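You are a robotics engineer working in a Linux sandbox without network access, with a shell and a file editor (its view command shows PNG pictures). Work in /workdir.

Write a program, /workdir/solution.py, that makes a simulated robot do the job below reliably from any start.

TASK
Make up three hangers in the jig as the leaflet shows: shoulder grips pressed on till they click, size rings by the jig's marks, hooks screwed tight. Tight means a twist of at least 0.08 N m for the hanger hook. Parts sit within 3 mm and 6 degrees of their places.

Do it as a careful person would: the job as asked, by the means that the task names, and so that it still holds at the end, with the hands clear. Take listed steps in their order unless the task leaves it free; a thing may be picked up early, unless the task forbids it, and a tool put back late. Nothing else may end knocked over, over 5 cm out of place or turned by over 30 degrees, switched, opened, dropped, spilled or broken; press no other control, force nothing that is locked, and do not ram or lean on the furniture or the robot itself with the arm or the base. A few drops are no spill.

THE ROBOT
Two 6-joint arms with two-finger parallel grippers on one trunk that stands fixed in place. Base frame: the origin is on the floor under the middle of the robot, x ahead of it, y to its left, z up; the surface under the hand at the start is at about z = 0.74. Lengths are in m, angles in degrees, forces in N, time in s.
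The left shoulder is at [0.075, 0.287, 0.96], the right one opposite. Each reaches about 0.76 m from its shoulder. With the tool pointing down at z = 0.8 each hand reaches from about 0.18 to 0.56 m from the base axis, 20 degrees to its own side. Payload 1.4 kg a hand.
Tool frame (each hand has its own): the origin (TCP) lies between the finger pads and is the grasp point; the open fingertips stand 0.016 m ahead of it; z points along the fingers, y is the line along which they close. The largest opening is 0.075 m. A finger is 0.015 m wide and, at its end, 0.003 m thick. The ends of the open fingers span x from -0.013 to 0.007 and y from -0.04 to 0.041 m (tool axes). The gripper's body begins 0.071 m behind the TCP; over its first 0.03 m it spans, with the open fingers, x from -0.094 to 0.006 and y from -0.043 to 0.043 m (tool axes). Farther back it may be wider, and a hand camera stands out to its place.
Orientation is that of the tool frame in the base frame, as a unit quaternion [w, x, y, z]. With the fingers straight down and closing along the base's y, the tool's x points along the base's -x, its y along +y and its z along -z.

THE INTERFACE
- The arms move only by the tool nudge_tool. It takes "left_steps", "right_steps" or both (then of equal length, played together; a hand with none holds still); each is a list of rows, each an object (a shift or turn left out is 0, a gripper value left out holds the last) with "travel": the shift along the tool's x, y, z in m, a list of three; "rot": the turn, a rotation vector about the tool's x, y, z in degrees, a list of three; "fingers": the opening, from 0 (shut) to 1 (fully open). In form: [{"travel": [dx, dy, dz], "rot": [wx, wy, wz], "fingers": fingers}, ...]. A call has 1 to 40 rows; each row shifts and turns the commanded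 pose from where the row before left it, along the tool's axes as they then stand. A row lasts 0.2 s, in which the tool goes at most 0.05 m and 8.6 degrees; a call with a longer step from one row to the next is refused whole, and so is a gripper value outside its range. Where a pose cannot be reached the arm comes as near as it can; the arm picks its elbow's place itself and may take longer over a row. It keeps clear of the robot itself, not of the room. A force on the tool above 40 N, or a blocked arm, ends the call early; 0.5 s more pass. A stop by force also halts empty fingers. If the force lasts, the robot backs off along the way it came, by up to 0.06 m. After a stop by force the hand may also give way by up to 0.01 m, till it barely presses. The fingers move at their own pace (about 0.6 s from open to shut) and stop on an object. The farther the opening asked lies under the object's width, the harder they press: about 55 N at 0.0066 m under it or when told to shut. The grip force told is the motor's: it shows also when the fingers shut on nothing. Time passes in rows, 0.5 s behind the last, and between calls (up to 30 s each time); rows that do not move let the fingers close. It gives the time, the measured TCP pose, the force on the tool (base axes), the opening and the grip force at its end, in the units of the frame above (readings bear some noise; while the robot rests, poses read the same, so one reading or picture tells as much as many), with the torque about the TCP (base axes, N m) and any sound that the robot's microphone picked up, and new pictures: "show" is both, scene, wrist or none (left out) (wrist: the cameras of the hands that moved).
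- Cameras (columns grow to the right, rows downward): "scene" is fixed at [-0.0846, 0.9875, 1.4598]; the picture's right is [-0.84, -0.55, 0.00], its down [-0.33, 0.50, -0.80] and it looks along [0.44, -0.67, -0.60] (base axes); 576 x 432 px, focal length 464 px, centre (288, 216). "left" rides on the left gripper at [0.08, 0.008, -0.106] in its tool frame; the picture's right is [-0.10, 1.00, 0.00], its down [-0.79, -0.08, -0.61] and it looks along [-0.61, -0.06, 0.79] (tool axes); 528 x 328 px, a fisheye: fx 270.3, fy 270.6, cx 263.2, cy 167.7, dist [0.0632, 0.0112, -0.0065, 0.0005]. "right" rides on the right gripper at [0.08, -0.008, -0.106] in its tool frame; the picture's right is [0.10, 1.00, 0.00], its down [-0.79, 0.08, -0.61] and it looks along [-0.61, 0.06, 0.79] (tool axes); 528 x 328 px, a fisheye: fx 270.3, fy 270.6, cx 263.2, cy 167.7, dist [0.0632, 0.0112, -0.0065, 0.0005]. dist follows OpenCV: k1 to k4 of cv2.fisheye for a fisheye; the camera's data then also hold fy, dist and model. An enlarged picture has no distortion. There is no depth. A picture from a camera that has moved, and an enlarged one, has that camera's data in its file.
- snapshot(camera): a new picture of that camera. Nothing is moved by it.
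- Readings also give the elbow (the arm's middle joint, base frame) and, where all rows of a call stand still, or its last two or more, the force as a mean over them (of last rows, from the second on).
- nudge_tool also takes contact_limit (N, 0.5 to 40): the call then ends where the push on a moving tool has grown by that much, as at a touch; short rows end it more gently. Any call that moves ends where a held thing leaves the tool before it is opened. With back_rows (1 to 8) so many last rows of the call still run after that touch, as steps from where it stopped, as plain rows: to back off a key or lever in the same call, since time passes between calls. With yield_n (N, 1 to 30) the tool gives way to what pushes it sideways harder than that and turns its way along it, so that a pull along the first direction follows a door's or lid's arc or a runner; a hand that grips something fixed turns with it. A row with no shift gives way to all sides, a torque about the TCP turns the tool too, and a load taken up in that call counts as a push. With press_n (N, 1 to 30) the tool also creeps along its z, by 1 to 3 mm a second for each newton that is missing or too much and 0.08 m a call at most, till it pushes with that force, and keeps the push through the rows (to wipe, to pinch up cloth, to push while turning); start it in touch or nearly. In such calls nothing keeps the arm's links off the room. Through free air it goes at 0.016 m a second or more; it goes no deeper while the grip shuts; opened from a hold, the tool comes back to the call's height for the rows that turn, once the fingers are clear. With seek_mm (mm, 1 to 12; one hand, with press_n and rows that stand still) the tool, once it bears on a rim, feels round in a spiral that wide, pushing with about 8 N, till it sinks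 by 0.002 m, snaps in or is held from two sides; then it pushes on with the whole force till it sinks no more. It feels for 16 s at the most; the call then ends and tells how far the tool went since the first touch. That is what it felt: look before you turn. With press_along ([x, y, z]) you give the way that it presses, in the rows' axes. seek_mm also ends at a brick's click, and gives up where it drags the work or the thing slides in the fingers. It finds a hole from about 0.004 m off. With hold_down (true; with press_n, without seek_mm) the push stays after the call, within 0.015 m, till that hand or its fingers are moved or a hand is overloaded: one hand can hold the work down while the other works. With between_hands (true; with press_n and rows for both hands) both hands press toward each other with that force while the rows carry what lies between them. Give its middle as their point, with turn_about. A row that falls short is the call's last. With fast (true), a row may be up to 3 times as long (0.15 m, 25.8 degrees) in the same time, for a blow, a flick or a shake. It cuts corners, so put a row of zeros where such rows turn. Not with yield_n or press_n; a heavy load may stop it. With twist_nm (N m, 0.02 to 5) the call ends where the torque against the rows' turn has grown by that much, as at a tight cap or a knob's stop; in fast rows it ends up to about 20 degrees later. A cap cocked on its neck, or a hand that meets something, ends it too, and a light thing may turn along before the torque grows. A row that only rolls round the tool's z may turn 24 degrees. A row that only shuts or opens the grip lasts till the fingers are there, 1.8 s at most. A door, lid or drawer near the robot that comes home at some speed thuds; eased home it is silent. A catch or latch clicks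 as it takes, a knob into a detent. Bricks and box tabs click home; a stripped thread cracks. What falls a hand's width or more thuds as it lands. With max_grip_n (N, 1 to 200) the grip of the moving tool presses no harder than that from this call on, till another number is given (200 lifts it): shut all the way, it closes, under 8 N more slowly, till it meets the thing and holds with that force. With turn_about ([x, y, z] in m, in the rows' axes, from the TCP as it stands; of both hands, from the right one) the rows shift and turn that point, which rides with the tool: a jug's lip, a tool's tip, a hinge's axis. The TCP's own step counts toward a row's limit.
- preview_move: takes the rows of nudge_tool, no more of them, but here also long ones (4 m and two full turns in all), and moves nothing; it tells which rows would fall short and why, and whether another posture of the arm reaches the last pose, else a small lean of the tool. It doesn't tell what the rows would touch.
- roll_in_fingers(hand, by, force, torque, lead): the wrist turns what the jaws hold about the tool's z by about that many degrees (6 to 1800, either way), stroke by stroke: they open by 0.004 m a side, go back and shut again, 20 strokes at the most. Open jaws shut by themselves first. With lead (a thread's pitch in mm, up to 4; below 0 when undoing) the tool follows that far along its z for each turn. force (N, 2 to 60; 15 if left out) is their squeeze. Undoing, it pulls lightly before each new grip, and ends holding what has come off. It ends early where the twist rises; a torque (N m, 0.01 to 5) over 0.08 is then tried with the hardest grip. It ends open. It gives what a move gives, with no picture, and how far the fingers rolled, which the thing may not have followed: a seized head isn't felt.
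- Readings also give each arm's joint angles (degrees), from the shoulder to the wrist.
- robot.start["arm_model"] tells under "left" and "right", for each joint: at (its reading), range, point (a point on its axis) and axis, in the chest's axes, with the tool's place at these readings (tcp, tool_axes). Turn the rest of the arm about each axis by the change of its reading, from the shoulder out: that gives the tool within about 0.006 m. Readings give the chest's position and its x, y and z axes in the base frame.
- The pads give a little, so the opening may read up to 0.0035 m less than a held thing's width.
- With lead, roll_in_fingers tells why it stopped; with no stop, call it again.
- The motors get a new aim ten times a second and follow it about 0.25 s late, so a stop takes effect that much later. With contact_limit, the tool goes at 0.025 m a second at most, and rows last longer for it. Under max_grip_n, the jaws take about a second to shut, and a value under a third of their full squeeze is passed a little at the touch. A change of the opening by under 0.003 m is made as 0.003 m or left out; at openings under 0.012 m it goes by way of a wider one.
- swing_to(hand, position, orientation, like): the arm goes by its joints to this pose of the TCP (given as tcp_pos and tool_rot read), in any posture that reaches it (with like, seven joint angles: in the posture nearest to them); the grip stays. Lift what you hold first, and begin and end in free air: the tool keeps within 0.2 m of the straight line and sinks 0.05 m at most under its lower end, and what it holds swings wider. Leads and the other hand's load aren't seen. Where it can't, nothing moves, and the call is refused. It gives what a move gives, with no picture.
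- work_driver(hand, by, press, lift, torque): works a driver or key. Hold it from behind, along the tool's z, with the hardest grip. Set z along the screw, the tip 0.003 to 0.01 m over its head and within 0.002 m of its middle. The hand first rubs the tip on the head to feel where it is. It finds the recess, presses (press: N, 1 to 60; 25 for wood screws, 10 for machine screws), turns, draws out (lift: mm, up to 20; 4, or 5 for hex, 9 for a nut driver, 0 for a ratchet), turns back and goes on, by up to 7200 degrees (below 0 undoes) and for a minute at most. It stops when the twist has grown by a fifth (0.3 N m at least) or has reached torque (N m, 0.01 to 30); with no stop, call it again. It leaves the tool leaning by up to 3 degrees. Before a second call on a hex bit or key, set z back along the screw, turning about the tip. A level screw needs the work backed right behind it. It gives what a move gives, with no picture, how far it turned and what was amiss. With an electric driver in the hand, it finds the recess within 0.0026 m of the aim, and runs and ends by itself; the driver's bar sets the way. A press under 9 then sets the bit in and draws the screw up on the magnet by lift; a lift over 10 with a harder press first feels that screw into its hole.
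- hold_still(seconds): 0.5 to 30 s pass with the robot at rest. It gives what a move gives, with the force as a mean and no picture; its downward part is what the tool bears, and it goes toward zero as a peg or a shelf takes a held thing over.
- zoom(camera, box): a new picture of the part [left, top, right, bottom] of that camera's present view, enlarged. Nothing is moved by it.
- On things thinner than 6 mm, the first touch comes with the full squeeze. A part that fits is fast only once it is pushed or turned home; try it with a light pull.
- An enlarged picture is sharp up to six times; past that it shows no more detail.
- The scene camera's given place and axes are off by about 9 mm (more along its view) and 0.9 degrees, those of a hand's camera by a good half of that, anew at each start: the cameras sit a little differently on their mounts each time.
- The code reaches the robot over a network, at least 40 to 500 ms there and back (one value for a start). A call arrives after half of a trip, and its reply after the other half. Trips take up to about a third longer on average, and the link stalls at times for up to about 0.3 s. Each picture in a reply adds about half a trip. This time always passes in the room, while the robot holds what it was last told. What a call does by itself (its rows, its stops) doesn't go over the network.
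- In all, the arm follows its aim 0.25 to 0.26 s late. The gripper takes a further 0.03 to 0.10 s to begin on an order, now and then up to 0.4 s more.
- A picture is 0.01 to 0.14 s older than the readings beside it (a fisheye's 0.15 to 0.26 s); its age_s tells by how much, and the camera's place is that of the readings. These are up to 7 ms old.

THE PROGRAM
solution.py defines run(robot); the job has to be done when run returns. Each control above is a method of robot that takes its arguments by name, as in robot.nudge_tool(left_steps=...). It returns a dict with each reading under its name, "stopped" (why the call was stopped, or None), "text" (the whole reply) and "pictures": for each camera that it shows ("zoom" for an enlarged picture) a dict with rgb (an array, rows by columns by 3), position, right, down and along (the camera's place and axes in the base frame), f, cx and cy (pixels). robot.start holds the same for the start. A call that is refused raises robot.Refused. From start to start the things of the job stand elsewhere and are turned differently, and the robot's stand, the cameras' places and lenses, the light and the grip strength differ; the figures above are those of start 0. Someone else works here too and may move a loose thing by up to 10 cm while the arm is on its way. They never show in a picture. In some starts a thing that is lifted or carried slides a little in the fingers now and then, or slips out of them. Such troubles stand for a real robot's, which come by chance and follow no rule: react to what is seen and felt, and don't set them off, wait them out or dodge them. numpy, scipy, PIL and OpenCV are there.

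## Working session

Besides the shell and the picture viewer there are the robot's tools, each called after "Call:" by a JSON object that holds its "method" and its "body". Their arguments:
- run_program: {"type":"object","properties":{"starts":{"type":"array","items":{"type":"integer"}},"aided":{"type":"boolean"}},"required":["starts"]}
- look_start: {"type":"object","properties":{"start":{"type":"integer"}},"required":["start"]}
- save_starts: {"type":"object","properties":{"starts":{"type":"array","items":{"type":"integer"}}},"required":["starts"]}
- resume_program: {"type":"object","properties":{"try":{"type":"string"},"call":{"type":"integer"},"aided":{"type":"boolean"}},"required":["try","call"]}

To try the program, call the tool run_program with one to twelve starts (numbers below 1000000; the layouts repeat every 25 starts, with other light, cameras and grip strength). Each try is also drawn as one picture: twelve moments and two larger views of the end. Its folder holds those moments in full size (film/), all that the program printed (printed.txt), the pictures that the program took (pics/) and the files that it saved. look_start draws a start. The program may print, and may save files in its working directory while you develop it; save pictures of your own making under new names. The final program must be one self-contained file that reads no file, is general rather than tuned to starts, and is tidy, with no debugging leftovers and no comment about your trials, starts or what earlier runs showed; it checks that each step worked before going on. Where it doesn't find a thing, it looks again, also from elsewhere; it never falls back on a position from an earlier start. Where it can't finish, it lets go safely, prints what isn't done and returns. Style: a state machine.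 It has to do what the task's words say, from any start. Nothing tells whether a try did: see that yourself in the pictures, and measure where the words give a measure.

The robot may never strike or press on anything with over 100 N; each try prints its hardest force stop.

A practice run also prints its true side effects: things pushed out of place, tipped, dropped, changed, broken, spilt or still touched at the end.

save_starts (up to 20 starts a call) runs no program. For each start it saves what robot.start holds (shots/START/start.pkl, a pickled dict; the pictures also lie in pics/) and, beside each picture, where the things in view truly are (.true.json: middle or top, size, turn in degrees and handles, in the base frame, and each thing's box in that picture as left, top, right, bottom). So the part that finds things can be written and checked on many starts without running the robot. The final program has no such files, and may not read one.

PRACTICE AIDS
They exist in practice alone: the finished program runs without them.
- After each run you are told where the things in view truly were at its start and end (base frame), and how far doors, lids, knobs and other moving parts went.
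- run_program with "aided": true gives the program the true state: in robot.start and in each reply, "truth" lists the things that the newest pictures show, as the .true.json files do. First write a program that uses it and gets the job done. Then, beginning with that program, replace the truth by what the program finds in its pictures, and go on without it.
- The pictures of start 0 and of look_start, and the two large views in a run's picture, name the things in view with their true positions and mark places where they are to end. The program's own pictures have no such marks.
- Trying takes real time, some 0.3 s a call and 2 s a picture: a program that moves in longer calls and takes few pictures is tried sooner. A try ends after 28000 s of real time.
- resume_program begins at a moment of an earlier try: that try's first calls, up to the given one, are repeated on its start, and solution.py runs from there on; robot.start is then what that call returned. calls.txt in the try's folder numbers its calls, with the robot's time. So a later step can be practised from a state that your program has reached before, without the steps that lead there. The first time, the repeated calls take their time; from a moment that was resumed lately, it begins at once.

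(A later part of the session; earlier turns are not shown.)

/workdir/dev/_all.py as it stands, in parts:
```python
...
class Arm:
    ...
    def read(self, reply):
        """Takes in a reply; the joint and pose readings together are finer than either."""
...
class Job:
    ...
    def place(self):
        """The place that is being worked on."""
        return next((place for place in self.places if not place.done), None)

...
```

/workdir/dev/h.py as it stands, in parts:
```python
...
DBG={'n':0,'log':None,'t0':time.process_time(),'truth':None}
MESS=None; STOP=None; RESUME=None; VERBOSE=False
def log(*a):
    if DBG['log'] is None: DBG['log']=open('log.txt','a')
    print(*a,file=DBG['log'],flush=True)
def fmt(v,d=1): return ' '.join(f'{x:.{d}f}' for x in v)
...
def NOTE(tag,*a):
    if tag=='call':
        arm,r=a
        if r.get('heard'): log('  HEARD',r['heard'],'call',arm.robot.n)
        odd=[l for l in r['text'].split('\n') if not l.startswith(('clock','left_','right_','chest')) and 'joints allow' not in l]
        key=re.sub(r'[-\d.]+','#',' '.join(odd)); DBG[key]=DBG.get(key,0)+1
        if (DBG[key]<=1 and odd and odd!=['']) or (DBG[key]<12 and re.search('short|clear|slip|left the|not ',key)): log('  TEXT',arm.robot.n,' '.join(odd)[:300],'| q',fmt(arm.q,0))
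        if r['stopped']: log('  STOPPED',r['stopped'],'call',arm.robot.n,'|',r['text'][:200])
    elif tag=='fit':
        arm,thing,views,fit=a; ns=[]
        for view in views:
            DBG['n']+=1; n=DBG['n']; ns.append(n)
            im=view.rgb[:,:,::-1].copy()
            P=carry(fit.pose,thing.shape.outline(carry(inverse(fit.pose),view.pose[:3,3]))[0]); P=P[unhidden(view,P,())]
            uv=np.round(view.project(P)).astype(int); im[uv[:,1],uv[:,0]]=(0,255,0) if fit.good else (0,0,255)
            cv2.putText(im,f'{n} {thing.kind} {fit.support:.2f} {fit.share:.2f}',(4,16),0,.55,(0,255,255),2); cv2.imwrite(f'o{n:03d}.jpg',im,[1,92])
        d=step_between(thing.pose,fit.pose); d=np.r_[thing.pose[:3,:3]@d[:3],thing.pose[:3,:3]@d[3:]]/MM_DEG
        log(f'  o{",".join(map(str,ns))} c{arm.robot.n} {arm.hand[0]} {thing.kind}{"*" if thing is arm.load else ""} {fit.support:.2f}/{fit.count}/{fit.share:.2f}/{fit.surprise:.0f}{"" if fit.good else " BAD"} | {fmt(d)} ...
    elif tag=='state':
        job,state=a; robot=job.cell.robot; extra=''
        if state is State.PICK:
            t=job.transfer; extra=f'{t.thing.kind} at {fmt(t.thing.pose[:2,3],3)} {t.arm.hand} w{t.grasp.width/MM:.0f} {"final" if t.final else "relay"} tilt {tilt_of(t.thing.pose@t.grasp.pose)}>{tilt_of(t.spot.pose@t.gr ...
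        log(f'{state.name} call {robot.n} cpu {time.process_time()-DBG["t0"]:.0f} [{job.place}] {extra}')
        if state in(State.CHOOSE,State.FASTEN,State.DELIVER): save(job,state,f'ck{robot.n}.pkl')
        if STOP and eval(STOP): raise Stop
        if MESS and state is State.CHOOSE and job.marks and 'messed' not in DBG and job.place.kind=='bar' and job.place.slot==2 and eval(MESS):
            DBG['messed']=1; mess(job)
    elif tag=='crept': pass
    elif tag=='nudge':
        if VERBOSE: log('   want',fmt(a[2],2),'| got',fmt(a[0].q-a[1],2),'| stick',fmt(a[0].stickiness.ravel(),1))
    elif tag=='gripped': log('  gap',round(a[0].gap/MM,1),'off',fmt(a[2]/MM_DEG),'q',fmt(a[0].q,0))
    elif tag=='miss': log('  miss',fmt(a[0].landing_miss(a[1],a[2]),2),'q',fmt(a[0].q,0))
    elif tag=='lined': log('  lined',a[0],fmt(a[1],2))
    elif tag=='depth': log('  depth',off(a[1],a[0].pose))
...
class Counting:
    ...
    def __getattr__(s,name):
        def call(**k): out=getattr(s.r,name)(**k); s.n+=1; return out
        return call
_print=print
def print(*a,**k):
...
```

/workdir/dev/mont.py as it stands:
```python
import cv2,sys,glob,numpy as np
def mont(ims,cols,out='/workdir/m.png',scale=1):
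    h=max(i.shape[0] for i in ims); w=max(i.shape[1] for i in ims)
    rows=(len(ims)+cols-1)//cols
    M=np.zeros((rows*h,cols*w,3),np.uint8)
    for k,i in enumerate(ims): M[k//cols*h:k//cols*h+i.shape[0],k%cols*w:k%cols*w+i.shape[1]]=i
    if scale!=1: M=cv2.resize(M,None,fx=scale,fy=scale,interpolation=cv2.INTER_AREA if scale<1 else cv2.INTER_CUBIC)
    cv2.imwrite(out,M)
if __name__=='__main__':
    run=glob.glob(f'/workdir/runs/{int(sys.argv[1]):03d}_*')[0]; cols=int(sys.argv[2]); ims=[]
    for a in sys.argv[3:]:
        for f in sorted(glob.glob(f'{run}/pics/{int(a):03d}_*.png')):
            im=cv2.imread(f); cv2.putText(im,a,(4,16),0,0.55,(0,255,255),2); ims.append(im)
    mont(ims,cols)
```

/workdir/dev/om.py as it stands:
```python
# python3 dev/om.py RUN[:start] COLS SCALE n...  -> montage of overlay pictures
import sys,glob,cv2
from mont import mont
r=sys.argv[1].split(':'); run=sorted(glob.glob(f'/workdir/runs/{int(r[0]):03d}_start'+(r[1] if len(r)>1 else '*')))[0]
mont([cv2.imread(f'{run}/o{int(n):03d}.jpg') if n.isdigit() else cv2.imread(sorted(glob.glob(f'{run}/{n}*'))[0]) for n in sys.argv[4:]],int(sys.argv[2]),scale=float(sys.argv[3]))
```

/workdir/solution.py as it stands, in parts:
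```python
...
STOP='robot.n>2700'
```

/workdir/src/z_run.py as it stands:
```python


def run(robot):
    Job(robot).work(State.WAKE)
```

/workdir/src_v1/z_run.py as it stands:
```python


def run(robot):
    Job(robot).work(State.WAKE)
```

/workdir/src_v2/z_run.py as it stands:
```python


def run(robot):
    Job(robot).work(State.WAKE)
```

```bash
cd /workdir && sed -n 76,102p runs/030_start34/log.txt | cut -c1-170; echo ...;  sed -n 180,220p runs/030_start34/log.txt | cut -c1-170; echo ...; sed -n 318,396p runs/030_start34/log.txt | cut -c1-170
```

```text
  gap 25.8 off -0.2 0.2 -0.2 0.4 0.1 -0.1 q -17 47 90 21 92 3
  o66 c113 l bar* 0.97/179/0.93/1 | 0.5 -0.3 -0.4 0.4 0.2 -0.3
DELIVER call 113 cpu 42 [the bar of the far hanger] 
  o67 c116 l jig 0.94/700/0.96/2 | 0.1 0.1 -0.4 0.1 0.1 -0.1
  o68 c117 l bar* 0.98/178/0.35/1 | 0.5 0.6 -0.1 -0.3 -0.1 -0.1
  o69 c120 l jig 0.91/700/0.96/0 | 0.3 0.1 0.0 0.0 -0.0 -0.0
  o70 c121 l bar* 0.99/178/0.33/0 | 0.3 0.7 -0.2 -0.1 -0.1 0.1
  lined 2 1.52 -0.98 -0.00 0.13 -0.25 -0.29
  o71 c129 l bar 0.97/317/0.74/0 | -1.0 -1.5 0.1 -0.1 0.0 -0.0
CHOOSE call 129 cpu 44 [the bar of the far hanger] 
PICK call 129 cpu 45 [the bar of the far hanger] bar at 0.500 0.409 left w5 final tilt 32>58
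  o72 c133 l bar 0.92/371/0.74/1 | 0.4 1.1 1.6 -0.1 -0.2 0.2
  o73 c136 l bar 0.95/372/0.74/0 | 0.2 0.8 0.1 -0.1 0.1 -0.2
  o74 c139 l bar 0.96/374/0.74/0 | 0.4 0.2 0.2 -0.1 0.1 0.0
  gap 3.4 off 1.0 0.5 -0.0 -0.1 -0.4 0.1 q -42 47 105 23 60 93
  o75 c150 l bar* 0.99/354/0.92/1 | 0.1 -0.1 0.1 1.0 -0.2 -0.0
DELIVER call 150 cpu 47 [the bar of the far hanger] 
  TEXT 151 stopped in row 5 (left hand): the held thing left the tool; the commanded pose is now the measured one | q -42 42 105 29 61 93
  STOPPED stopped in row 5 (left hand): the held thing left the tool; the commanded pose is now the measured one call 151 | clock: 200.9
left_tcp_pos: [0.4399, 0.4787, 0.8621]
left_tool_rot: [0.084, 0.89, -0.377, 0.242]
left_force: [-0.7, -0.6, -2.7]
left_ft_torque: [-0.01, -0.02, 0.02]
left_finger_gap: 0.0
left_grasp_forc
!! DELIVER: the bar slipped out of the fingers
RECOVER call 151 cpu 47 [the bar of the far hanger] 
...
  o134 c318 r jig 0.88/657/0.83/11 | 0.3 0.4 0.8 0.0 -0.1 0.0
  o135,136 c318 l bar* 0.94/697/0.61/0 | -0.4 -0.0 -0.0 0.1 0.2 -0.2
  miss 0.14 0.83 -0.00 -0.21 0.10 0.09 q 20 27 110 -18 108 11
  o137 c321 l jig 0.91/449/0.88/8 | 0.2 1.0 0.0 0.0 0.0 0.1
  o138 c324 r jig 0.90/640/0.82/1 | 0.1 0.1 0.4 0.0 -0.0 0.0
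  o139,140 c324 l bar* 0.91/694/0.75/0 | 0.4 0.0 0.1 -0.1 -0.5 -0.1
  miss 3.58 -0.10 -0.00 -0.61 -0.77 0.26 q 20 29 110 -19 108 11
  lined 1 3.01 0.19 -0.00 -0.16 -0.36 -0.49
  o141 c326 l jig 0.92/443/0.91/2 | 0.1 0.7 0.2 0.1 0.0 0.0
  o142 c327 r jig 0.89/634/0.49/2 | 0.2 0.3 0.6 0.0 -0.1 0.0
  o143,144 c327 l bar* 0.92/691/0.77/0 | 0.1 0.0 0.0 -0.0 -0.1 -0.5
  miss 2.79 -0.20 -0.00 -0.06 -0.23 -0.08 q 20 29 111 -20 108 12
  o145 c330 l jig 0.92/423/0.74/4 | -0.1 0.8 -0.1 0.0 0.1 0.0
  o146 c331 r jig 0.89/643/0.57/7 | 0.4 0.6 1.1 0.0 -0.1 0.0
  o147,148 c331 l bar* 0.90/633/0.84/0 | 0.7 -0.2 -0.1 0.1 -0.4 -0.3
  depth -0.1 0.4 1.5 -0.0 0.5 -0.2
  o149 c335 l jig 0.94/359/0.94/2 | 0.3 0.7 0.2 0.0 -0.0 0.0
  o150 c338 r jig 0.89/638/0.60/2 | -0.1 0.3 0.4 -0.0 -0.0 0.0
  o151,152 c338 l bar 0.92/752/0.73/0 | 0.3 -0.4 0.3 -0.1 -0.6 -0.1
  depth -0.3 0.4 0.3 0.1 0.6 -0.2
FASTEN call 338 cpu 90 [the bar of the middle hanger] 
CHOOSE call 338 cpu 90 [the bar of the near hanger] 
PICK call 338 cpu 91 [the bar of the near hanger] bar at 0.566 -0.056 left w26 relay tilt 36>36
  o153 c344 l bar 0.95/433/0.92/1 | 3.1 -1.7 0.7 -0.1 -0.3 0.3
  o154 c349 l bar 0.94/390/0.81/2 | -1.1 -1.2 0.6 -0.2 -0.0 -0.2
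  o155 c352 l bar 0.95/399/0.80/1 | 0.0 -0.3 -0.5 -0.3 0.0 0.1
  gap 25.8 off 0.2 0.9 0.6 -0.1 0.1 -0.0 q 45 70 50 23 104 19
  o156 c359 l bar* 0.91/362/0.83/3 | -0.2 0.7 0.1 -0.2 -0.0 -0.2
DELIVER call 359 cpu 94 [the bar of the near hanger] 
  HEARD thud call 361
  TEXT 361 heard: thud stopped in row 20 (left hand): the held thing left the tool; the commanded pose is now the measured one | q -9 41 60 26 62 -53
  STOPPED stopped in row 20 (left hand): the held thing left the tool; the commanded pose is now the measured one call 361 | clock: 516.5
left_tcp_pos: [0.535, 0.5552, 0.8543]
left_tool_rot: [0.338, 0.228, 0.913, 0.022]
left_force: [-0.3, -1.1, 1.2]
left_ft_torque: [0.02, 0.07, 0.01]
left_finger_gap: 0.0
left_grasp_force: 4
!! DELIVER: the bar slipped out of the fingers
RECOVER call 361 cpu 109 [the bar of the near hanger] 
CHOOSE call 367 cpu 109 [the bar of the near hanger] 
...
  TEXT 521 heard: snap | q 1 55 69 15 106 19
  press 16 7.6 3.2 -1.2 7.5 snap
CHOOSE call 524 cpu 153 [the right grip of the far hanger] 
PICK call 524 cpu 157 [the right grip of the far hanger] grip at 0.462 0.209 left w32 final tilt 46>46
  o232 c528 l grip 0.86/215/0.53/1 | -0.5 -1.7 0.3 0.1 0.4 -0.1
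  o233 c531 l grip 0.87/210/0.40/1 | -0.3 0.1 -0.0 0.2 0.3 0.1
  o234 c534 l grip 0.86/188/0.18/1 | -0.1 0.1 -0.0 0.3 0.2 0.4
  gap 31.0 off 0.4 0.1 -0.1 -0.3 0.2 0.1 q 13 28 141 -38 86 -5
  o235 c543 l grip* 0.85/157/0.27/0 | -0.1 0.2 0.1 0.1 0.5 0.4
DELIVER call 543 cpu 159 [the right grip of the far hanger] 
  o236 c546 l jig 0.87/339/0.61/9 | 1.1 -2.0 0.0 -0.0 -0.0 0.0
  o237 c547 l grip* 0.83/157/0.98/0 | -0.2 0.1 0.1 0.2 0.1 0.2
  o238 c550 l jig 0.92/309/0.43/4 | -0.4 0.4 0.7 0.0 0.0 -0.0
  o239 c553 l grip* 0.81/157/0.98/0 | 0.1 -0.0 -0.2 -0.1 -0.9 0.2
  o240 c556 r jig 0.86/684/0.34/2 | 1.0 -0.3 0.3 -0.1 -0.1 -0.0
  o241 c557 l bar 0.87/129/0.92/3 | -0.2 -0.7 0.7 0.0 0.7 0.0
  o242 c558 r bar 0.93/86/0.55/1 | 0.7 0.2 0.0 0.0 -0.6 0.0
  o243,244 c558 l grip* 0.85/319/0.94/1 | -0.6 -0.1 0.3 -0.4 0.5 -1.5
  miss 3.38 -4.41 -0.00 -0.10 -0.07 1.12 q 30 66 47 20 110 19
  lined 2 0.05 -0.12 -0.00 1.34 0.24 0.43
  o245 c561 l bar 0.87/111/0.95/2 | -0.3 -0.2 0.3 0.1 0.9 0.1
  o246 c562 r bar 0.92/88/0.57/2 | 0.4 0.5 0.3 -0.0 -0.4 0.1
  o247,248 c562 l grip* 0.70/363/0.94/4 | -1.6 0.1 -0.4 1.3 2.7 1.6
  miss 1.75 0.19 -0.00 0.13 -2.30 -1.16 q 30 67 46 20 109 20
  lined 2 0.15 -0.30 -0.00 -0.09 -0.79 -0.17
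  o249 c565 l bar 0.84/130/0.94/2 | -0.2 0.6 0.6 0.0 0.7 0.1
  o250 c566 r bar 0.93/95/0.53/3 | 0.6 0.5 0.5 0.0 0.2 0.1
  o251,252 c566 l grip* 0.86/320/0.96/4 | 1.5 -0.3 0.4 -1.6 -2.7 -1.9
  miss -1.17 0.75 -0.00 1.45 1.77 1.75 q 30 65 50 16 109 18
  lined 2 -0.30 -0.06 -0.00 1.36 0.31 0.33
  o253 c569 l bar 0.86/132/0.95/3 | 0.1 0.1 0.7 0.1 0.9 0.2
  o254 c570 r bar 0.91/97/0.59/4 | 0.6 0.6 0.6 -0.0 0.3 0.1
  o255,256 c570 l grip* 0.86/355/0.93/0 | -0.0 0.0 -0.1 0.0 0.1 0.0
  miss 0.10 -0.54 -0.00 1.38 0.42 0.36 q 30 67 45 20 110 20
  o257 c573 l bar 0.89/107/0.94/3 | -0.0 0.6 0.8 0.1 0.7 0.1
  o258 c574 r bar 0.93/81/0.52/5 | 0.7 1.1 0.6 -0.1 -0.8 0.2
  o259,260 c574 l grip* 0.86/326/0.95/0 | -0.3 0.1 0.1 0.3 -0.1 0.2
  depth -0.5 0.2 11.8 -1.1 -0.5 -0.1
  o261 c577 l bar 0.93/86/0.99/5 | 0.3 1.0 1.0 0.1 0.5 0.1
  o262 c578 r bar 0.93/68/0.56/7 | 0.7 1.3 0.7 -0.0 -1.0 0.2
  o263,264 c578 l grip* 0.84/307/0.95/0 | 0.0 0.0 0.1 -0.2 0.1 -0.2
  depth -0.9 -0.8 8.5 -1.3 -0.0 -0.4
  o265 c581 l bar 0.87/107/0.95/5 | 0.1 1.0 1.2 0.1 0.7 0.1
  o266 c582 r bar 0.91/84/0.53/5 | 0.8 0.8 0.7 -0.1 -0.6 0.1
  o267,268 c582 l grip* 0.83/323/0.95/0 | 0.2 0.0 0.1 -0.5 -0.5 -0.1
  miss 0.38 0.85 -0.00 1.79 0.68 0.54 q 30 67 45 20 109 20
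  lined 6 -0.03 0.16 -0.00 1.25 0.18 0.34
  o269 c589 l bar 0.84/129/0.95/4 | 0.3 0.6 0.8 0.1 1.0 0.2
  o270 c590 r bar 0.93/99/0.52/8 | 0.6 1.0 0.9 -0.0 0.3 0.1
  o271,272 c590 l grip* 0.85/350/0.91/0 | 0.1 -0.1 -0.1 -0.0 0.7 -0.0
  miss 0.49 -0.09 -0.00 1.27 -0.28 0.47 q 30 68 43 22 110 20
  o273 c593 l bar 0.84/104/0.95/3 | 0.2 0.9 0.7 0.1 0.8 0.1
  o274 c596 r bar 0.91/81/0.56/2 | 0.4 0.8 0.4 -0.0 -0.6 0.1
  o275,276 c596 l grip* 0.81/323/0.95/0 | -0.3 0.1 0.1 0.3 -0.4 0.1
  depth 0.1 -0.8 11.2 -1.1 -0.1 -0.4
  o277 c599 l bar 0.93/87/0.99/4 | 0.4 0.9 1.0 0.2 0.6 0.1
  o278 c600 r bar 0.93/74/0.58/3 | 0.3 1.0 0.5 -0.0 -0.8 0.2
  o279,280 c600 l grip* 0.82/305/0.95/0 | -0.0 -0.1 -0.1 0.2 0.2 0.1
  depth -0.9 -0.6 8.8 -0.8 0.5 -0.3
  o281 c603 l bar 0.84/126/0.93/5 | 0.4 0.8 1.1 0.1 1.0 0.2
  o282 c604 r bar 0.90/85/0.52/2 | 0.4 0.8 0.4 -0.0 -0.5 0.1
  o283,284 c604 l grip* 0.81/322/0.95/0 | 0.2 0.1 0.3 0.1 -0.6 0.1
  miss 2.34 -0.43 -0.00 0.46 0.19 0.27 q 30 68 43 23 110 20
  lined 1 -0.45 0.06 -0.00 0.46 0.63 0.08
  o285 c606 l bar 0.87/131/0.95/5 | 0.6 0.5 0.9 0.1 0.9 0.3
  o286 c607 r bar 0.93/106/0.61/3 | 0.2 0.8 0.6 0.0 0.3 0.1
  o287,288 c607 l grip* 0.86/354/0.91/0 | 0.1 -0.2 -0.3 -0.3 0.9 -0.2
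  miss -0.16 -0.01 -0.00 0.79 -0.34 0.34 q 30 68 42 23 110 20
  o289 c610 l bar 0.84/108/0.94/5 | 0.4 1.2 0.9 0.1 0.8 0.2
  o290 c611 r bar 0.93/84/0.58/5 | 0.2 1.3 0.7 -0.0 -0.7 0.2
  o291,292 c611 l grip* 0.84/346/0.95/0 | -0.5 0.1 0.1 0.2 0.2 0.2
  depth 2.1 -1.7 10.7 -0.9 0.3 -0.1
  o293 c614 l bar 0.86/91/0.97/5 | 0.7 0.7 1.0 0.1 0.6 0.2
  o294 c615 r bar 0.95/80/0.53/7 | 0.1 1.4 0.8 -0.1 -0.4 0.3
  o295,296 c615 l grip* 0.84/336/0.95/0 | 0.2 -0.1 -0.1 0.3 0.0 0.1
  depth 3.5 -2.1 8.9 -0.7 0.4 -0.0
!! DELIVER: the grip does not go on
RECOVER call 617 cpu 184 [the right grip of the far hanger] 
CHOOSE call 624 cpu 184 [the right grip of the far hanger] 
```

```bash
cd /workdir && sed -n 558,585p runs/030_start34/log.txt | cut -c1-170; echo ...; sed -n 770,866p runs/030_start34/log.txt | cut -c1-170
```

```text
!! DELIVER: the grip does not go on
RECOVER call 869 cpu 255 [the right grip of the far hanger] 
CHOOSE call 876 cpu 255 [the right grip of the far hanger] 
DELIVER call 876 cpu 255 [the right grip of the far hanger] 
  o436 c881 l jig 0.84/351/0.52/27 | 2.6 -2.9 0.6 -0.0 -0.0 0.0
  o437 c882 l grip* 0.81/153/0.98/2 | 1.5 -0.3 -0.5 0.3 0.7 -0.2
  o438 c885 l jig 0.94/315/0.55/1 | 0.1 -0.2 -0.1 -0.0 -0.0 -0.0
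  o439 c886 l grip* 0.80/156/0.98/1 | -0.5 0.1 0.2 0.1 -1.2 0.4
  o440 c889 r jig 0.84/686/0.32/0 | 0.3 -0.2 0.5 -0.0 -0.0 -0.0
  o441 c890 l bar 0.88/108/0.93/6 | -0.7 0.6 0.8 -0.0 1.3 -0.0
  o442 c891 r bar 0.91/83/0.47/1 | 0.4 0.6 0.1 0.0 -0.6 -0.1
  o443,444 c891 l grip* 0.85/322/0.92/0 | 0.3 0.1 0.2 -0.1 -0.9 0.1
  miss 0.76 -2.26 -0.00 -0.55 2.31 -0.63 q 30 70 38 26 110 20
  lined 13 -0.78 0.88 -0.00 -0.85 1.08 -0.32
  o445 c906 l bar 0.89/133/0.96/17 | 1.7 -1.4 1.1 0.2 0.9 0.5
  o446 c907 r bar 0.90/105/0.55/5 | 0.2 0.9 0.7 -0.0 0.3 -0.0
  o447,448 c907 l grip* 0.85/332/0.94/0 | -0.5 -0.1 0.2 -0.4 -1.0 -0.3
  miss 3.31 -1.19 -0.00 -0.20 1.61 0.44 q 30 73 29 32 109 20
  TEXT 919 stops so far: 1, the hardest at 40 N stopped in row 3 (left hand): the force on the tool passed its limit at 40 N (the readings are from after the stop); the c
  STOPPED stopped in row 3 (left hand): the force on the tool passed its limit at 40 N (the readings are from after the stop); the commanded pose is now the measured one 
left_tcp_pos: [0.6456, 0.0046, 0.8231]
left_tool_rot: [0.389, 0.023, 0.921, -0.002]
left_force: [5.9, -3.7, 1.0]
left_ft_torque: [0.05, 0.07, 0.04]
left_finger_gap: 0.031
left_grasp_forc
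!! DELIVER: the left arm was stopped: stopped in row 3 (left hand): the force on the tool passed its limit at 40 N (the readings are from after the stop); the commanded p
RECOVER call 919 cpu 261 [the right grip of the far hanger] 
...
!! DELIVER: the grip does not go on
RECOVER call 1213 cpu 329 [the right grip of the far hanger] 
CHOOSE call 1220 cpu 329 [the right grip of the far hanger] 
DELIVER call 1220 cpu 329 [the right grip of the far hanger] 
  o602 c1225 l jig 0.94/343/0.58/3 | -0.4 0.2 -0.4 0.1 0.1 0.1
  o603 c1226 l grip* 0.80/160/0.98/1 | 1.3 -0.2 -0.2 -0.1 0.5 -0.1
  o604 c1229 l jig 0.89/304/0.38/13 | 0.4 -1.2 0.4 -0.0 -0.1 -0.0
  o605 c1230 l grip* 0.83/160/0.98/0 | 0.3 0.0 -0.0 -0.0 -1.5 0.1
  o606 c1233 r jig 0.85/677/0.35/1 | -0.7 0.5 0.3 0.0 0.0 0.1
  o607 c1234 l bar 0.84/106/0.90/3 | -0.4 0.7 0.5 0.0 0.9 0.0
  o608 c1235 r bar 0.92/81/0.49/1 | 0.4 0.5 0.2 -0.0 -0.6 0.2
  o609,610 c1235 l grip* 0.84/347/0.93/0 | -0.7 0.0 0.2 -0.3 0.1 -0.2
  miss 4.22 -1.45 -0.00 -0.33 1.06 0.28 q 31 66 47 19 111 19
  lined 8 0.05 -0.40 -0.00 -0.66 0.53 -0.26
  o611 c1244 l bar 0.86/131/0.94/3 | -0.0 0.3 0.6 0.0 0.9 0.3
  o612 c1245 r bar 0.91/96/0.51/2 | 0.5 0.5 0.3 0.0 0.2 0.2
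  o613,614 c1245 l grip* 0.85/356/0.93/0 | -0.1 -0.0 -0.0 -0.1 -0.2 -0.2
  miss 1.06 -0.68 -0.00 -0.53 0.79 0.10 q 31 69 41 23 111 19
  lined 2 0.27 0.11 -0.00 -0.21 1.09 -0.03
  o615 c1248 l bar 0.89/109/0.95/2 | -0.3 0.6 0.3 0.1 1.1 0.1
  o616 c1249 r bar 0.93/94/0.54/4 | 0.3 0.6 0.6 -0.0 0.3 0.2
  o617,618 c1249 l grip* 0.86/359/0.93/0 | -0.1 0.1 -0.0 0.2 0.1 0.2
  miss -0.18 0.26 -0.00 -0.37 1.15 -0.37 q 31 69 41 22 111 20
  o619 c1252 l bar 0.90/68/0.99/1 | -0.4 0.3 0.4 0.1 0.7 0.0
  o620 c1253 r bar 0.94/65/0.65/7 | 0.2 0.9 0.7 -0.1 -0.1 0.4
  o621,622 c1253 l grip* 0.85/331/0.94/0 | -0.4 0.0 -0.0 0.4 0.6 0.1
  depth -0.7 -0.6 8.6 0.7 0.0 0.6
  o623 c1256 l bar 0.90/90/0.94/1 | -0.7 -0.2 0.2 0.0 0.9 0.0
  o624 c1257 r bar 0.95/81/0.56/4 | 0.6 0.9 0.5 -0.1 -0.6 0.2
  o625,626 c1257 l grip* 0.85/353/0.94/0 | 0.1 0.0 0.1 -0.3 -0.5 -0.0
  depth 1.7 -1.9 11.6 0.3 -1.1 0.5
  o627 c1260 l bar 0.86/109/0.95/2 | -0.4 -0.1 0.7 0.0 0.9 0.0
  o628 c1261 r bar 0.93/86/0.55/4 | 0.6 0.7 0.6 -0.0 -0.2 0.2
  o629,630 c1261 l grip* 0.85/353/0.92/0 | -0.2 -0.1 0.1 -0.2 0.0 -0.1
  miss 0.25 1.18 -0.00 -0.30 0.63 -0.41 q 31 69 40 23 111 20
  lined 6 -0.28 0.03 -0.00 -0.94 0.40 -0.35
  o631 c1268 l bar 0.90/132/0.96/2 | -0.2 -0.2 0.5 0.1 1.2 0.2
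  o632 c1269 r bar 0.93/107/0.57/4 | 0.8 0.4 0.5 0.0 0.3 0.2
  o633,634 c1269 l grip* 0.84/380/0.93/0 | 0.2 -0.0 0.0 -0.3 0.3 -0.1
  miss 0.18 -0.02 -0.00 -0.63 0.34 -0.04 q 31 69 38 25 111 19
  o635 c1274 l bar 0.89/110/0.95/2 | -0.1 -0.4 -0.0 0.1 1.1 0.2
  o636 c1275 r bar 0.95/93/0.60/5 | 0.8 0.4 0.6 -0.0 0.4 0.2
  o637,638 c1275 l grip* 0.85/357/0.94/0 | -0.1 -0.0 0.0 -0.2 -0.6 -0.0
  depth 3.7 -3.0 16.3 -0.1 -1.8 -0.0
  o639 c1278 l bar 0.90/94/0.99/6 | 0.6 -0.8 1.2 0.1 0.7 0.2
  o640 c1279 r bar 0.95/80/0.63/6 | 0.8 0.7 0.6 -0.1 -0.2 0.3
  o641,642 c1279 l grip* 0.83/340/0.94/0 | -0.3 0.1 -0.1 0.8 0.8 0.1
  depth 2.6 -2.1 8.9 0.9 -0.0 0.1
  o643 c1282 l bar 0.38/134/0.80/11 BAD | 0.7 -1.7 1.6 0.1 0.9 0.0
  o644 c1283 r bar 0.93/214/0.69/6 | 0.7 0.5 0.5 -0.1 0.1 0.3
  o645 c1283 l grip* 0.87/206/0.74/2 | -1.2 2.0 1.1 0.1 1.4 0.1
  miss -1.22 1.63 -0.00 -1.51 -2.30 -0.01 q 31 71 33 28 111 19
  lined 12 0.08 0.28 -0.00 -1.41 -0.31 -0.14
  o646 c1296 l bar 0.87/131/0.95/2 | -0.5 -0.6 0.9 0.0 0.9 0.0
  o647 c1297 r bar 0.88/96/0.56/7 | 0.8 0.8 0.7 -0.0 0.3 0.2
  o648,649 c1297 l grip* 0.87/346/0.92/3 | 1.6 -2.0 -1.2 -0.3 -1.4 -0.0
  miss -3.74 1.40 -0.00 -0.96 2.02 -0.41 q 31 68 43 20 112 19
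  lined 13 -0.50 0.28 -0.00 -2.37 -0.69 -0.65
  o650 c1312 l bar 0.90/133/0.96/14 | 1.5 -2.1 1.3 0.1 0.9 0.4
  o651 c1313 r bar 0.91/118/0.58/6 | 1.1 0.3 0.6 0.0 0.3 0.1
  o652,653 c1313 l grip* 0.86/377/0.90/0 | 0.1 -0.1 0.1 -0.5 -0.1 -0.1
  miss 2.29 -1.23 -0.00 -1.78 -0.61 -0.18 q 31 72 32 29 112 19
  lined 6 0.04 0.09 -0.00 -1.84 -0.32 -0.50
  o654 c1320 l bar 0.39/132/0.81/17 BAD | 1.1 -3.2 1.4 0.1 1.0 -0.1
  o655 c1321 r bar 0.94/118/0.61/7 | 1.0 0.5 0.6 -0.1 0.3 0.2
  o656 c1321 l grip* 0.90/126/0.80/13 | -0.9 3.3 6.5 0.0 0.0 0.0
  miss 1.16 -1.39 -0.00 -2.35 -1.50 -0.73 q 31 74 29 31 113 19
  o657 c1324 l bar 0.38/133/0.80/32 BAD | 1.1 -2.7 4.2 0.1 0.1 -0.1
  o658 c1325 r bar 0.81/101/0.35/7 | 1.2 0.5 0.7 -0.0 -0.1 0.1
  o659 c1325 l grip* 0.79/179/0.45/18 | -7.1 0.5 -4.5 0.4 0.3 -0.0
  depth -0.8 -1.0 17.2 1.8 0.6 1.7
  o660 c1330 l bar 0.81/94/0.92/39 | 1.8 -3.2 4.0 0.0 0.4 0.3
  o661 c1331 r bar 0.84/73/0.63/5 | 1.4 0.5 0.5 0.0 -0.8 -0.2
  o662,663 c1331 l grip* 0.65/308/0.90/4 | 1.9 -2.3 0.3 0.0 -2.6 0.1
  depth 0.2 1.5 3.2 2.3 -2.5 2.4
!! DELIVER: the left arm cannot reach that far
RECOVER call 1332 cpu 358 [the right grip of the far hanger] 
CHOOSE call 1340 cpu 358 [the right grip of the far hanger] 
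FASTEN call 1340 cpu 358 [the right grip of the far hanger] 
  o664 c1346 r jig 0.91/684/0.39/3 | 0.7 -0.0 -0.8 -0.1 0.1 0.1
  o665 c1347 r bar 0.95/134/0.90/3 | -0.3 0.5 0.0 -0.1 0.5 0.4
  o666 c1347 r grip 0.71/206/0.97/11 | -1.4 1.0 1.4 4.9 1.4 -1.8
  lined 3 -0.00 -0.50 -0.00 0.80 0.32 0.28
  press 4 3.3 -4.2 -1.0 14.9 
  press 7 4.5 -1.7 -0.7 13.2 
  TEXT 1356 stops so far: 2, the hardest at 40 N stopped in row 4 (right hand): the arm was blocked (hand on something outside); the commanded pose is now the measured on
  STOPPED stopped in row 4 (right hand): the arm was blocked (hand on something outside); the commanded pose is now the measured one call 1356 | clock: 1928.3
left_tcp_pos: [0.2813, 0.4483, 1.1604]
left_tool_rot: [0.405, -0.268, 0.863, 0.137]
left_force: [-0.1, -0.4, -0.5]
left_mean force: [0.1, -0.34, -0.63]
left_ft_torque: [-0.01, -0.01, -0.
!! FASTEN: the right arm was stopped: stopped in row 4 (right hand): the arm was blocked (hand on something outside); the commanded pose is now the measured one
GIVE_UP call 1356 cpu 361 [the right grip of the far hanger] 
FINISH call 1362 cpu 361 [the right grip of the far hanger] 
!! Not done: the right grip of the far hanger, the left grip of the middle hanger, the right grip of the middle hanger, the left grip of the near hanger, the right grip o
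!! calls 1364 cpu 361 done 4 MB 148
```

```bash
cd /workdir && python3 dev/om.py 030:34 4 0.8 255 256 263 264 279 280 625 626 && cat src/c_parts.py | sed -n 1,126p
```

```text
# ---------------------------------------------------------------- the things of the job (outlines in mm)

TABLE = 0.74
SLOTS = (-70 * MM, 0.0, 70 * MM)
PLATE_HEIGHT, REST_HEIGHT = 12.1 * MM, 30.1 * MM
BAR_HEIGHT, STUD_HEIGHT, NOTCH_MIDDLE = 74 * MM, 99 * MM, 155 * MM
GRIP_HEIGHT, GRIP_SEAT = 15.7 * MM, 11 * MM
LOOP_RADIUS, LOOP_HEIGHT, THREAD_DEPTH = 22 * MM, 59.8 * MM, 11 * MM
HOLDER_HEIGHT, PEG_HEIGHT = 12.2 * MM, 22 * MM
PEGS = (-70 * MM, 0.0, 70 * MM)


def make_jig():
    """Origin: middle of the plate's underside; x runs across the slots, y along them."""
    prisms = []
    for s in (-1, 1):
        prisms.append(block(-95, 95, s * 142.2, s * 194.7, 12.1, 29.8))
        stop = [(180.7, 29.8), (195, 29.8), (195, 39.05), (185, 39.05), (180.7, 34)]
        prisms.append(extrude([(s * y, z) for y, z in stop], 0, -95, 95))
        for a, b in ((-99.85, -76.55), (-63.45, -6.55), (6.55, 63.45), (76.55, 99.85)):
            post = [(a, 12.1), (b, 12.1), (b, 68), (b - 3.8, 76), (a + 3.8, 76), (a, 68)]
            prisms.append(extrude(post, 1, s * 75 - 6.95, s * 75 + 6.95))
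    plate = block(-104, 104, -198.2, 198.2, 0.2, 12.1)
    edges = [edge for corners in prisms for edge in prism_edges(corners)] + prism_edges(plate)[4:8]
    return Shape(prisms + [plate], edges)


def make_bar():
    """Origin: on the stud's axis, level with the feet; y runs along the bar, z along the stud."""
    half = [(0, 45.4), (22.45, 45.4), (132.6, 1.3), (178.5, 1.3), (178.5, 22.2), (174.8, 22.2), (173.5, 18.2),
            (138.8, 18.2), (136.8, 22.6), (132.2, 22.9), (21.9, 72.3), (0, 72.3)]
    wood = [block(-4.55, 4.55, -21.9, 21.9, 45.4, 72.3)]
    edges = path_edges(np.linspace((0, 0, 74.5), (0, 0, 97), 40), 2.4)
    for s in (-1, 1):
        for corners in ((1, 2, 9, 10), (2, 7, 8, 9), (2, 3, 6, 7), (3, 4, 5, 6)):
            wood.append(extrude([(s * half[k][0], half[k][1]) for k in corners], 0, -4.55, 4.55))
        for x in (-4.55, 4.55):
            edges += path_edges([(x, s * y, z) for y, z in half], 1.3)
        edges += path_edges([(-4.55, s * 178.5, 22.2), (4.55, s * 178.5, 22.2)], 1.3)
    return Shape([rounded(corners, 1.3) for corners in wood] + [extrude(disc(2.1, 8), 2, 73, 99)], edges)


def make_grip():
    """Origin: between the feet; y runs along the channel."""
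    legs = [extrude([(s * 10.25, 0), (s * 10.25, 9.5), (s * 6.3, 9.5), (s * 6.3, 2), (s * 8, 0)], 1, -16, 16)
            for s in (-1, 1)]
    back = block(-9.35, 9.35, -15.1, 15.1, 10.3, 14.9)
    return Shape(legs + [rounded(back, 0.8)],
                 prism_edges(legs[0]) + prism_edges(legs[1]) + prism_edges(back, 0.8)[4:], MM)


def make_ring():
    edges = rim(10.03, 0.7) + rim(10.03, 13.15) + rim(9.3, 14) + rim(2.9, 13.9)
    return Shape([np.vstack([extrude(disc(10.03), 2, 0.7, 13.15), extrude(disc(9.3), 2, 0, 13.9)])],
                 edges + path_edges(np.linspace((0, 0, 0.7), (0, 0, 13.15), 20), 10.03), MM)


def make_hook():
    """Origin: middle of the ferrule's mouth; the loop lies in the x-z plane and is open toward +x."""
    turns = np.linspace(236, -15, 15) * DEG
    wire = np.vstack([[(0, 0, 18.5), (0, 0, 32)], np.c_[22 * np.cos(turns), 0 * turns, 59.8 + 22 * np.sin(turns)]])
    edges = rim(6.42, 0) + rim(6.42, 14) + path_edges(np.linspace((0, 0, 0), (0, 0, 14), 25), 6.42)
    rods = [rounded(np.array([a, b]) * MM, 1.2) for a, b in zip(wire[:-2:2], wire[2::2])]
    return Shape([np.vstack([extrude(disc(6.42), 2, 0, 14), extrude(disc(2.2), 2, 14, 18.5)])] + rods,
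                 edges + path_edges(wire, 1.7), 1.5 * MM)


def make_holder():
    """Origin: middle of the underside; the pegs stand along x."""
    plate = block(-94.7, 94.7, -21.75, 21.75, 0, 11.6)
    return Shape([plate], prism_edges(plate))


JIG, BAR, GRIP, RING, HOOK, HOLDER = make_jig(), make_bar(), make_grip(), make_ring(), make_hook(), make_holder()


# ---------------------------------------------------------------- the robot (link and tool frames)

def box_shape(*sizes):
    corners = block(*sizes)
    return Shape([corners], prism_edges(corners), 10 * MM)


LIMBS = {1: box_shape(-38, 38, -45, 45, 40, 290), 2: box_shape(-92, 25, -42, 42, -20, 250),
         3: box_shape(-40, 40, -42, 42, -20, 105)}


def camera_mount(hand):
    s = SIDE[hand]
    along = unit([-0.609, -0.0597 * s, 0.791])
    down = unit(np.cross(along, [-0.0975 * s, 0.9952, 0]))
    pose = shift(0.08, 0.008 * s, -0.106)
    pose[:3, :3] = np.c_[np.cross(down, along), down, along]
    return pose


def finger_points(points, side, gap):
    return (np.array(points, float) + [0, gap / MM / 2, 0]) * [1, side, 1]


def finger_outline(gap):
    """The edges of both fingers that their own camera sees against the room."""
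    inner = [(6.7, 0, 15.4), (-2.4, 0, 15.2), (-11.8, -0.1, 7.5), (-19.1, -0.1, -2.2), (-39.3, 0.5, -30.6)]
    outer = [(6.7, 2.6, 15.4), (7.3, 7.05, -12.1), (7.6, 13.4, -28.2), (8.1, 22.9, -52.6)]
    core = [(6.5, 0.2, 15), (-2.2, 0.2, 15), (-17.5, 0.2, -2), (6.7, 0.2, -2), (6.5, 2.3, 15), (7, 6.7, -12)]
    edges = [edge for side in (-1, 1) for path in (inner, outer, [(6.7, 0.7, 16.1), (6.7, 2, 16.1)])
             for edge in path_edges(finger_points(path, side, gap))]
    return Shape([finger_points(core, side, gap) * MM for side in (-1, 1)], edges, MM)


@functools.lru_cache(maxsize=None)
def hand_shape(gap_mm, with_camera=True):
    """Fingers, body and camera, for what they hide and what they may hit."""
    tip = [(6.7, 0, 16), (-2.4, 0, 16), (6.7, 2.6, 16), (-2.4, 2.6, 16), (-11.8, 0, 7.5), (-11.8, 3.5, 7.5),
           (7.3, 0, -12), (7.3, 7, -12), (-26.5, 0, -12), (-26.5, 5, -12)]
    root = tip[6:] + [(8.3, 2, -71), (8.1, 24, -52), (8.3, 27, -71), (-39.3, 0.5, -30.6), (-88, 2, -53),
                      (-88, 2, -71), (-88, 24, -71), (-88, 20, -53)]
    solids = [finger_points(points, side, gap_mm * MM) * MM for side in (-1, 1) for points in (tip, root)]
    rail = max(46, gap_mm / 2 + 25)
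    solids += [block(-94, 9, -rail, rail, -96, -64), extrude(disc(33, 8) - [44, 0], 2, -200, -96)]
    solids += [block(0, 102, -24, 24, -134, -90)] * with_camera
    return Shape(solids, [(corners[a], corners[b], 0.0) for corners in solids
                          for a, b in {tuple(sorted(pair)) for face in ConvexHull(corners).simplices
                                       for pair in itertools.combinations(face, 2)}], 6 * MM)
```

View /workdir/m.png

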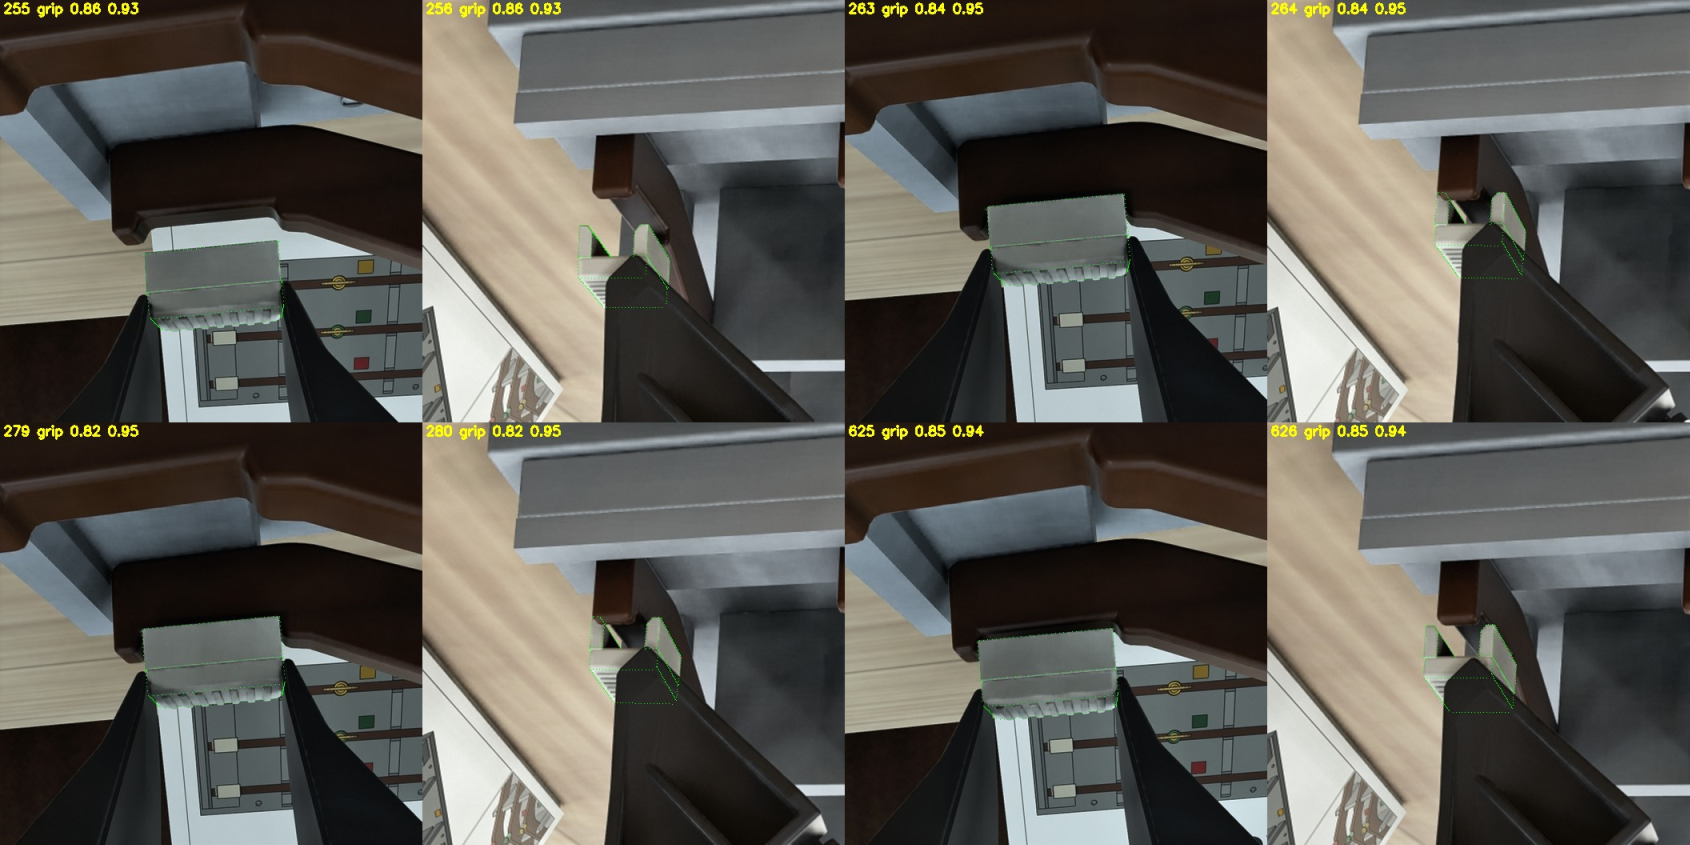

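```bash
cd /workdir && cat dev/ck.py dev/ed.py build.py; ls runs/030_start34 | grep -v '^o\|^ck' ; sed -n 568,580p runs/030_start34/calls.txt | cut -c1-260; ls runs/030_start34/ck* | tr '\n' ' ' | sed 's#runs/030_start34/##g'; sed -n 95,188p src/a_geometry.py
```

```text
from lib import *
import lib,os,time,pickle
exec(open('/workdir/dev/h.py').read().split('class Counting')[0],lib.__dict__); lib.NOTE=lambda *a:None
class R: n=0
def ck(run,start,call=None):
    d=rundir(run,start); calls=sorted(int(f.split('/ck')[-1][:-4]) for f in glob.glob(d+'/ck*.pkl'))
    call=calls[-1] if call is None else max(c for c in calls if c<=call)
    return lib.load(R(),f'{d}/ck{call}.pkl')[0]
def sub(p,a,b,n=1):
    p='/workdir/'+(p if '/' in p else __import__('glob').glob(f'/workdir/src/{p}_*.py')[0][9:])
    s=open(p).read(); assert s.count(a)>=1,(p,a); open(p,'w').write(s.replace(a,b) if n==0 else s.replace(a,b,n))
def cut(p,a,b,new):
    p='/workdir/'+(p if '/' in p else __import__('glob').glob(f'/workdir/src/{p}_*.py')[0][9:])
    s=open(p).read(); i=s.index(a); j=s.index(b,i+1) if b else len(s); open(p,'w').write(s[:i]+new+s[j:])
import glob,sys,re
src=''.join(open(f).read() for f in sorted(glob.glob('/workdir/src/[a-y]_*.py')))
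if len(sys.argv)>1:
    opts=[a for a in sys.argv[1:] if '=' in a]
    src+='\n\nimport pickle,time\nnp.set_printoptions(precision=2,suppress=True,linewidth=200)\n'+''.join(open(a).read() for a in sys.argv[1:] if '=' not in a)+'\n'+'\n'.join(opts)+'\n'
else:
    src=re.sub(r'^ *NOTE\(.*\n','',src,flags=re.M)+open('/workdir/src/z_run.py').read()
compile(src,'solution.py','exec'); open('/workdir/solution.py','w').write(src)
calls.txt
film
film.png
lens.pkl
log.txt
pics
printed.txt
solution.py
things.pkl
568 811.2 s nudge_tool
569 811.3 s zoom
570 811.7 s zoom
571 816.9 s nudge_tool
572 817.7 s nudge_tool
573 817.9 s zoom
574 818.3 s zoom
575 822.9 s nudge_tool
576 823.8 s nudge_tool
577 823.9 s zoom
578 824.3 s zoom
579 829.2 s nudge_tool
580 830.0 s nudge_tool
ck1083.pkl ck1100.pkl ck1123.pkl ck113.pkl ck1220.pkl ck129.pkl ck1340.pkl ck150.pkl ck157.pkl ck162.pkl ck18.pkl ck184.pkl ck234.pkl ck260.pkl ck275.pkl ck298.pkl ck338.pkl ck359.pkl ck367.pkl ck374.pkl ck393.pkl ck451.pkl ck474.pkl ck504.pkl ck524.pkl ck543.pkl ck6.pkl ck60.pkl ck624.pkl ck738.pkl ck755.pkl ck772.pkl ck876.pkl ck92.pkl ck927.pkl ck944.pkl ck963.pkl ck992.pkl     return (deg + period / 2) % period - period / 2


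def angle_between(a, b):
    return np.arccos(np.clip(unit(a) @ unit(b), -1, 1)) / DEG


def cheapest(costs, most):
    """Indices of the lowest finite costs, in rising order."""
    order = np.argsort(costs)[:most]
    return order[np.isfinite(costs[order])]


# ---------------------------------------------------------------- arm kinematics

SIDE = {'left': 1, 'right': -1}
JOINT_LOW = np.array([-148, -88, 2, -88, 2, -118.0])
JOINT_HIGH = np.array([173, 118, 175, 88, 178, 118.0])
SHOULDER_OUT, UPPER_ARM, FOREARM, FOREARM_OFF = 0.02, 0.264, 0.245, 0.06
WRIST, HAND, HAND_OFF = 0.07404, 0.16625, 0.044
LINK_MASSES = ((1, 1.3, (0, 0, 0.13)), (2, 1.0, (-0.04, 0, 0.12)), (3, 0.45, (0, 0, 0.05)),
               (4, 0.4, (0, 0, 0.02)), (5, 0.7, (-0.04, 0, -0.09)))


def arm_base(hand):
    return np.array([0.06, 0.3 * SIDE[hand], 0.96])


def link_poses(q, hand):
    """Poses of the six links; the last one is the tool frame."""
    s = SIDE[hand]
    steps = (shift(*arm_base(hand)) @ rz(-s * q[0]),
             shift(SHOULDER_OUT) @ ry(q[1]),
             shift(z=UPPER_ARM) @ ry(q[2]),
             shift(-FOREARM_OFF, 0, FOREARM) @ ry(q[3]),
             shift(z=WRIST) @ rx(-s * (q[4] - 90)),
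             shift(z=HAND) @ rz(-s * q[5]) @ shift(HAND_OFF))
    return list(itertools.accumulate(steps, np.matmul))


def forward(q, hand):
    return link_poses(q, hand)[-1]


def joints_for(poses, hand):
    """Joint angles (degrees) that give a tool pose, or each of an array of them; NaN where out of reach."""
    s = SIDE[hand]
    across, ahead = poses[..., :3, 0], poses[..., :3, 2]
    wrist = poses[..., :3, 3] - HAND_OFF * across - HAND * ahead - arm_base(hand)
    pan = np.arctan2(wrist[..., 1], wrist[..., 0])
    outward = np.stack([np.cos(pan), np.sin(pan), 0 * pan], -1)
    sideways = np.stack([-np.sin(pan), np.cos(pan), 0 * pan], -1)
    pitch = np.arctan2((ahead * outward).sum(-1), ahead[..., 2]) % (2 * np.pi)
    lean = np.arcsin(np.clip(-(ahead * sideways).sum(-1), -1, 1))
    unrolled = unit(np.cross(sideways, ahead))
    roll = np.arctan2((across * np.cross(ahead, unrolled)).sum(-1), (across * unrolled).sum(-1))
    out = np.hypot(wrist[..., 0], wrist[..., 1]) - SHOULDER_OUT - WRIST * np.sin(pitch)
    up = wrist[..., 2] - WRIST * np.cos(pitch)
    fore = np.hypot(FOREARM, FOREARM_OFF)
    c = (out * out + up * up - UPPER_ARM ** 2 - fore ** 2) / (2 * UPPER_ARM * fore)
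    bend = np.where(abs(c) <= 1, np.arccos(np.clip(c, -1, 1)), np.nan)
    shoulder = np.arctan2(out, up) - np.arctan2(fore * np.sin(bend), UPPER_ARM + fore * c)
    elbow = bend + np.arctan2(FOREARM_OFF, FOREARM)
    q = np.stack([-s * pan, shoulder, elbow, pitch - shoulder - elbow, np.pi / 2 - s * lean, -s * roll], -1)
    return q / DEG + 0 * bend[..., None]


def strain(q):
    """How awkward a posture is: 0 is easy, infinite is out of reach or at a joint's end."""
    room = np.minimum(q - JOINT_LOW, JOINT_HIGH - q)
    room[..., 4] = 0.6 * room[..., 4]
    cost = (np.clip(1 - room / 40, 0, 1) ** 2).sum(-1) + (np.maximum(54 - q[..., 2], 0) / 13) ** 2
    return np.where((room.min(-1) > 5) & (q[..., 2] > 32), cost, np.inf)


def jacobian(q, hand, point=None):
    """Velocity (m) of a point that rides with the tool, and turn (rad), per degree of each joint."""
    links, s = link_poses(q, hand), SIDE[hand]
    point = links[5][:3, 3] if point is None else point
    links[5] = links[5] @ shift(-HAND_OFF)
    axes = np.array([sign * link[:3, k] for link, k, sign in zip(links, (2, 1, 1, 1, 0, 2), (-s, 1, 1, 1, -s, -s))])
    arms = point - np.array([link[:3, 3] for link in links])
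    return np.vstack([np.cross(axes, arms).T, axes.T]) * DEG


def gravity_torques(q, hand):
    links, torques = link_poses(q, hand), np.zeros(6)
    axes = {1: links[1][:3, 1], 2: links[2][:3, 1], 3: links[3][:3, 1], 4: -SIDE[hand] * links[4][:3, 0]}
    for k, mass, middle in LINK_MASSES:
        centre = carry(links[k], middle)
        for j in range(1, min(k, 4) + 1):
            lever = centre - links[j][:3, 3]
            torques[j] -= 9.81 * mass * (axes[j][0] * lever[1] - axes[j][1] * lever[0])
    return torques
```

```bash
cd /workdir && python3 - <<'E'
s=open('dev/h.py').read()
s=s.replace("        if r.get('heard'):","        if VERBOSE: log('   c',arm.robot.n,arm.hand[0],'aim',fmt(arm.aim),'| lag',fmt(arm.aim-arm.q),'| F',fmt(r[arm.hand+'_force']),'|',[l for l in r['text'].split('\\n') if not l.startswith(('clock','left_','right_','chest'))])\n        if r.get('heard'):",1)
s=s.replace("and 'messed' not in DBG and job.place.kind","and 'messed' not in DBG and job.place and job.place.kind")
s=s.replace("        if STOP and eval(STOP): raise Stop\n","        if STOP and eval(STOP): raise Stop\n")
s=s.replace("def call(**k): out=getattr(s.r,name)(**k); s.n+=1; return out","def call(**k):\n            if LAST and s.n>=LAST: raise Stop\n            out=getattr(s.r,name)(**k); s.n+=1; return out")
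s=s.replace("MESS=None;","LAST=None; MESS=None;")
s=s.replace("'|',r['text'][:200])","'F',fmt(r[arm.hand+'_force']))")
open('dev/h.py','w').write(s)
E
python3 build.py dev/h.py "RESUME='/workdir/runs/030_start34/ck543.pkl'" VERBOSE=True LAST=581
```

```text
(no output)
```

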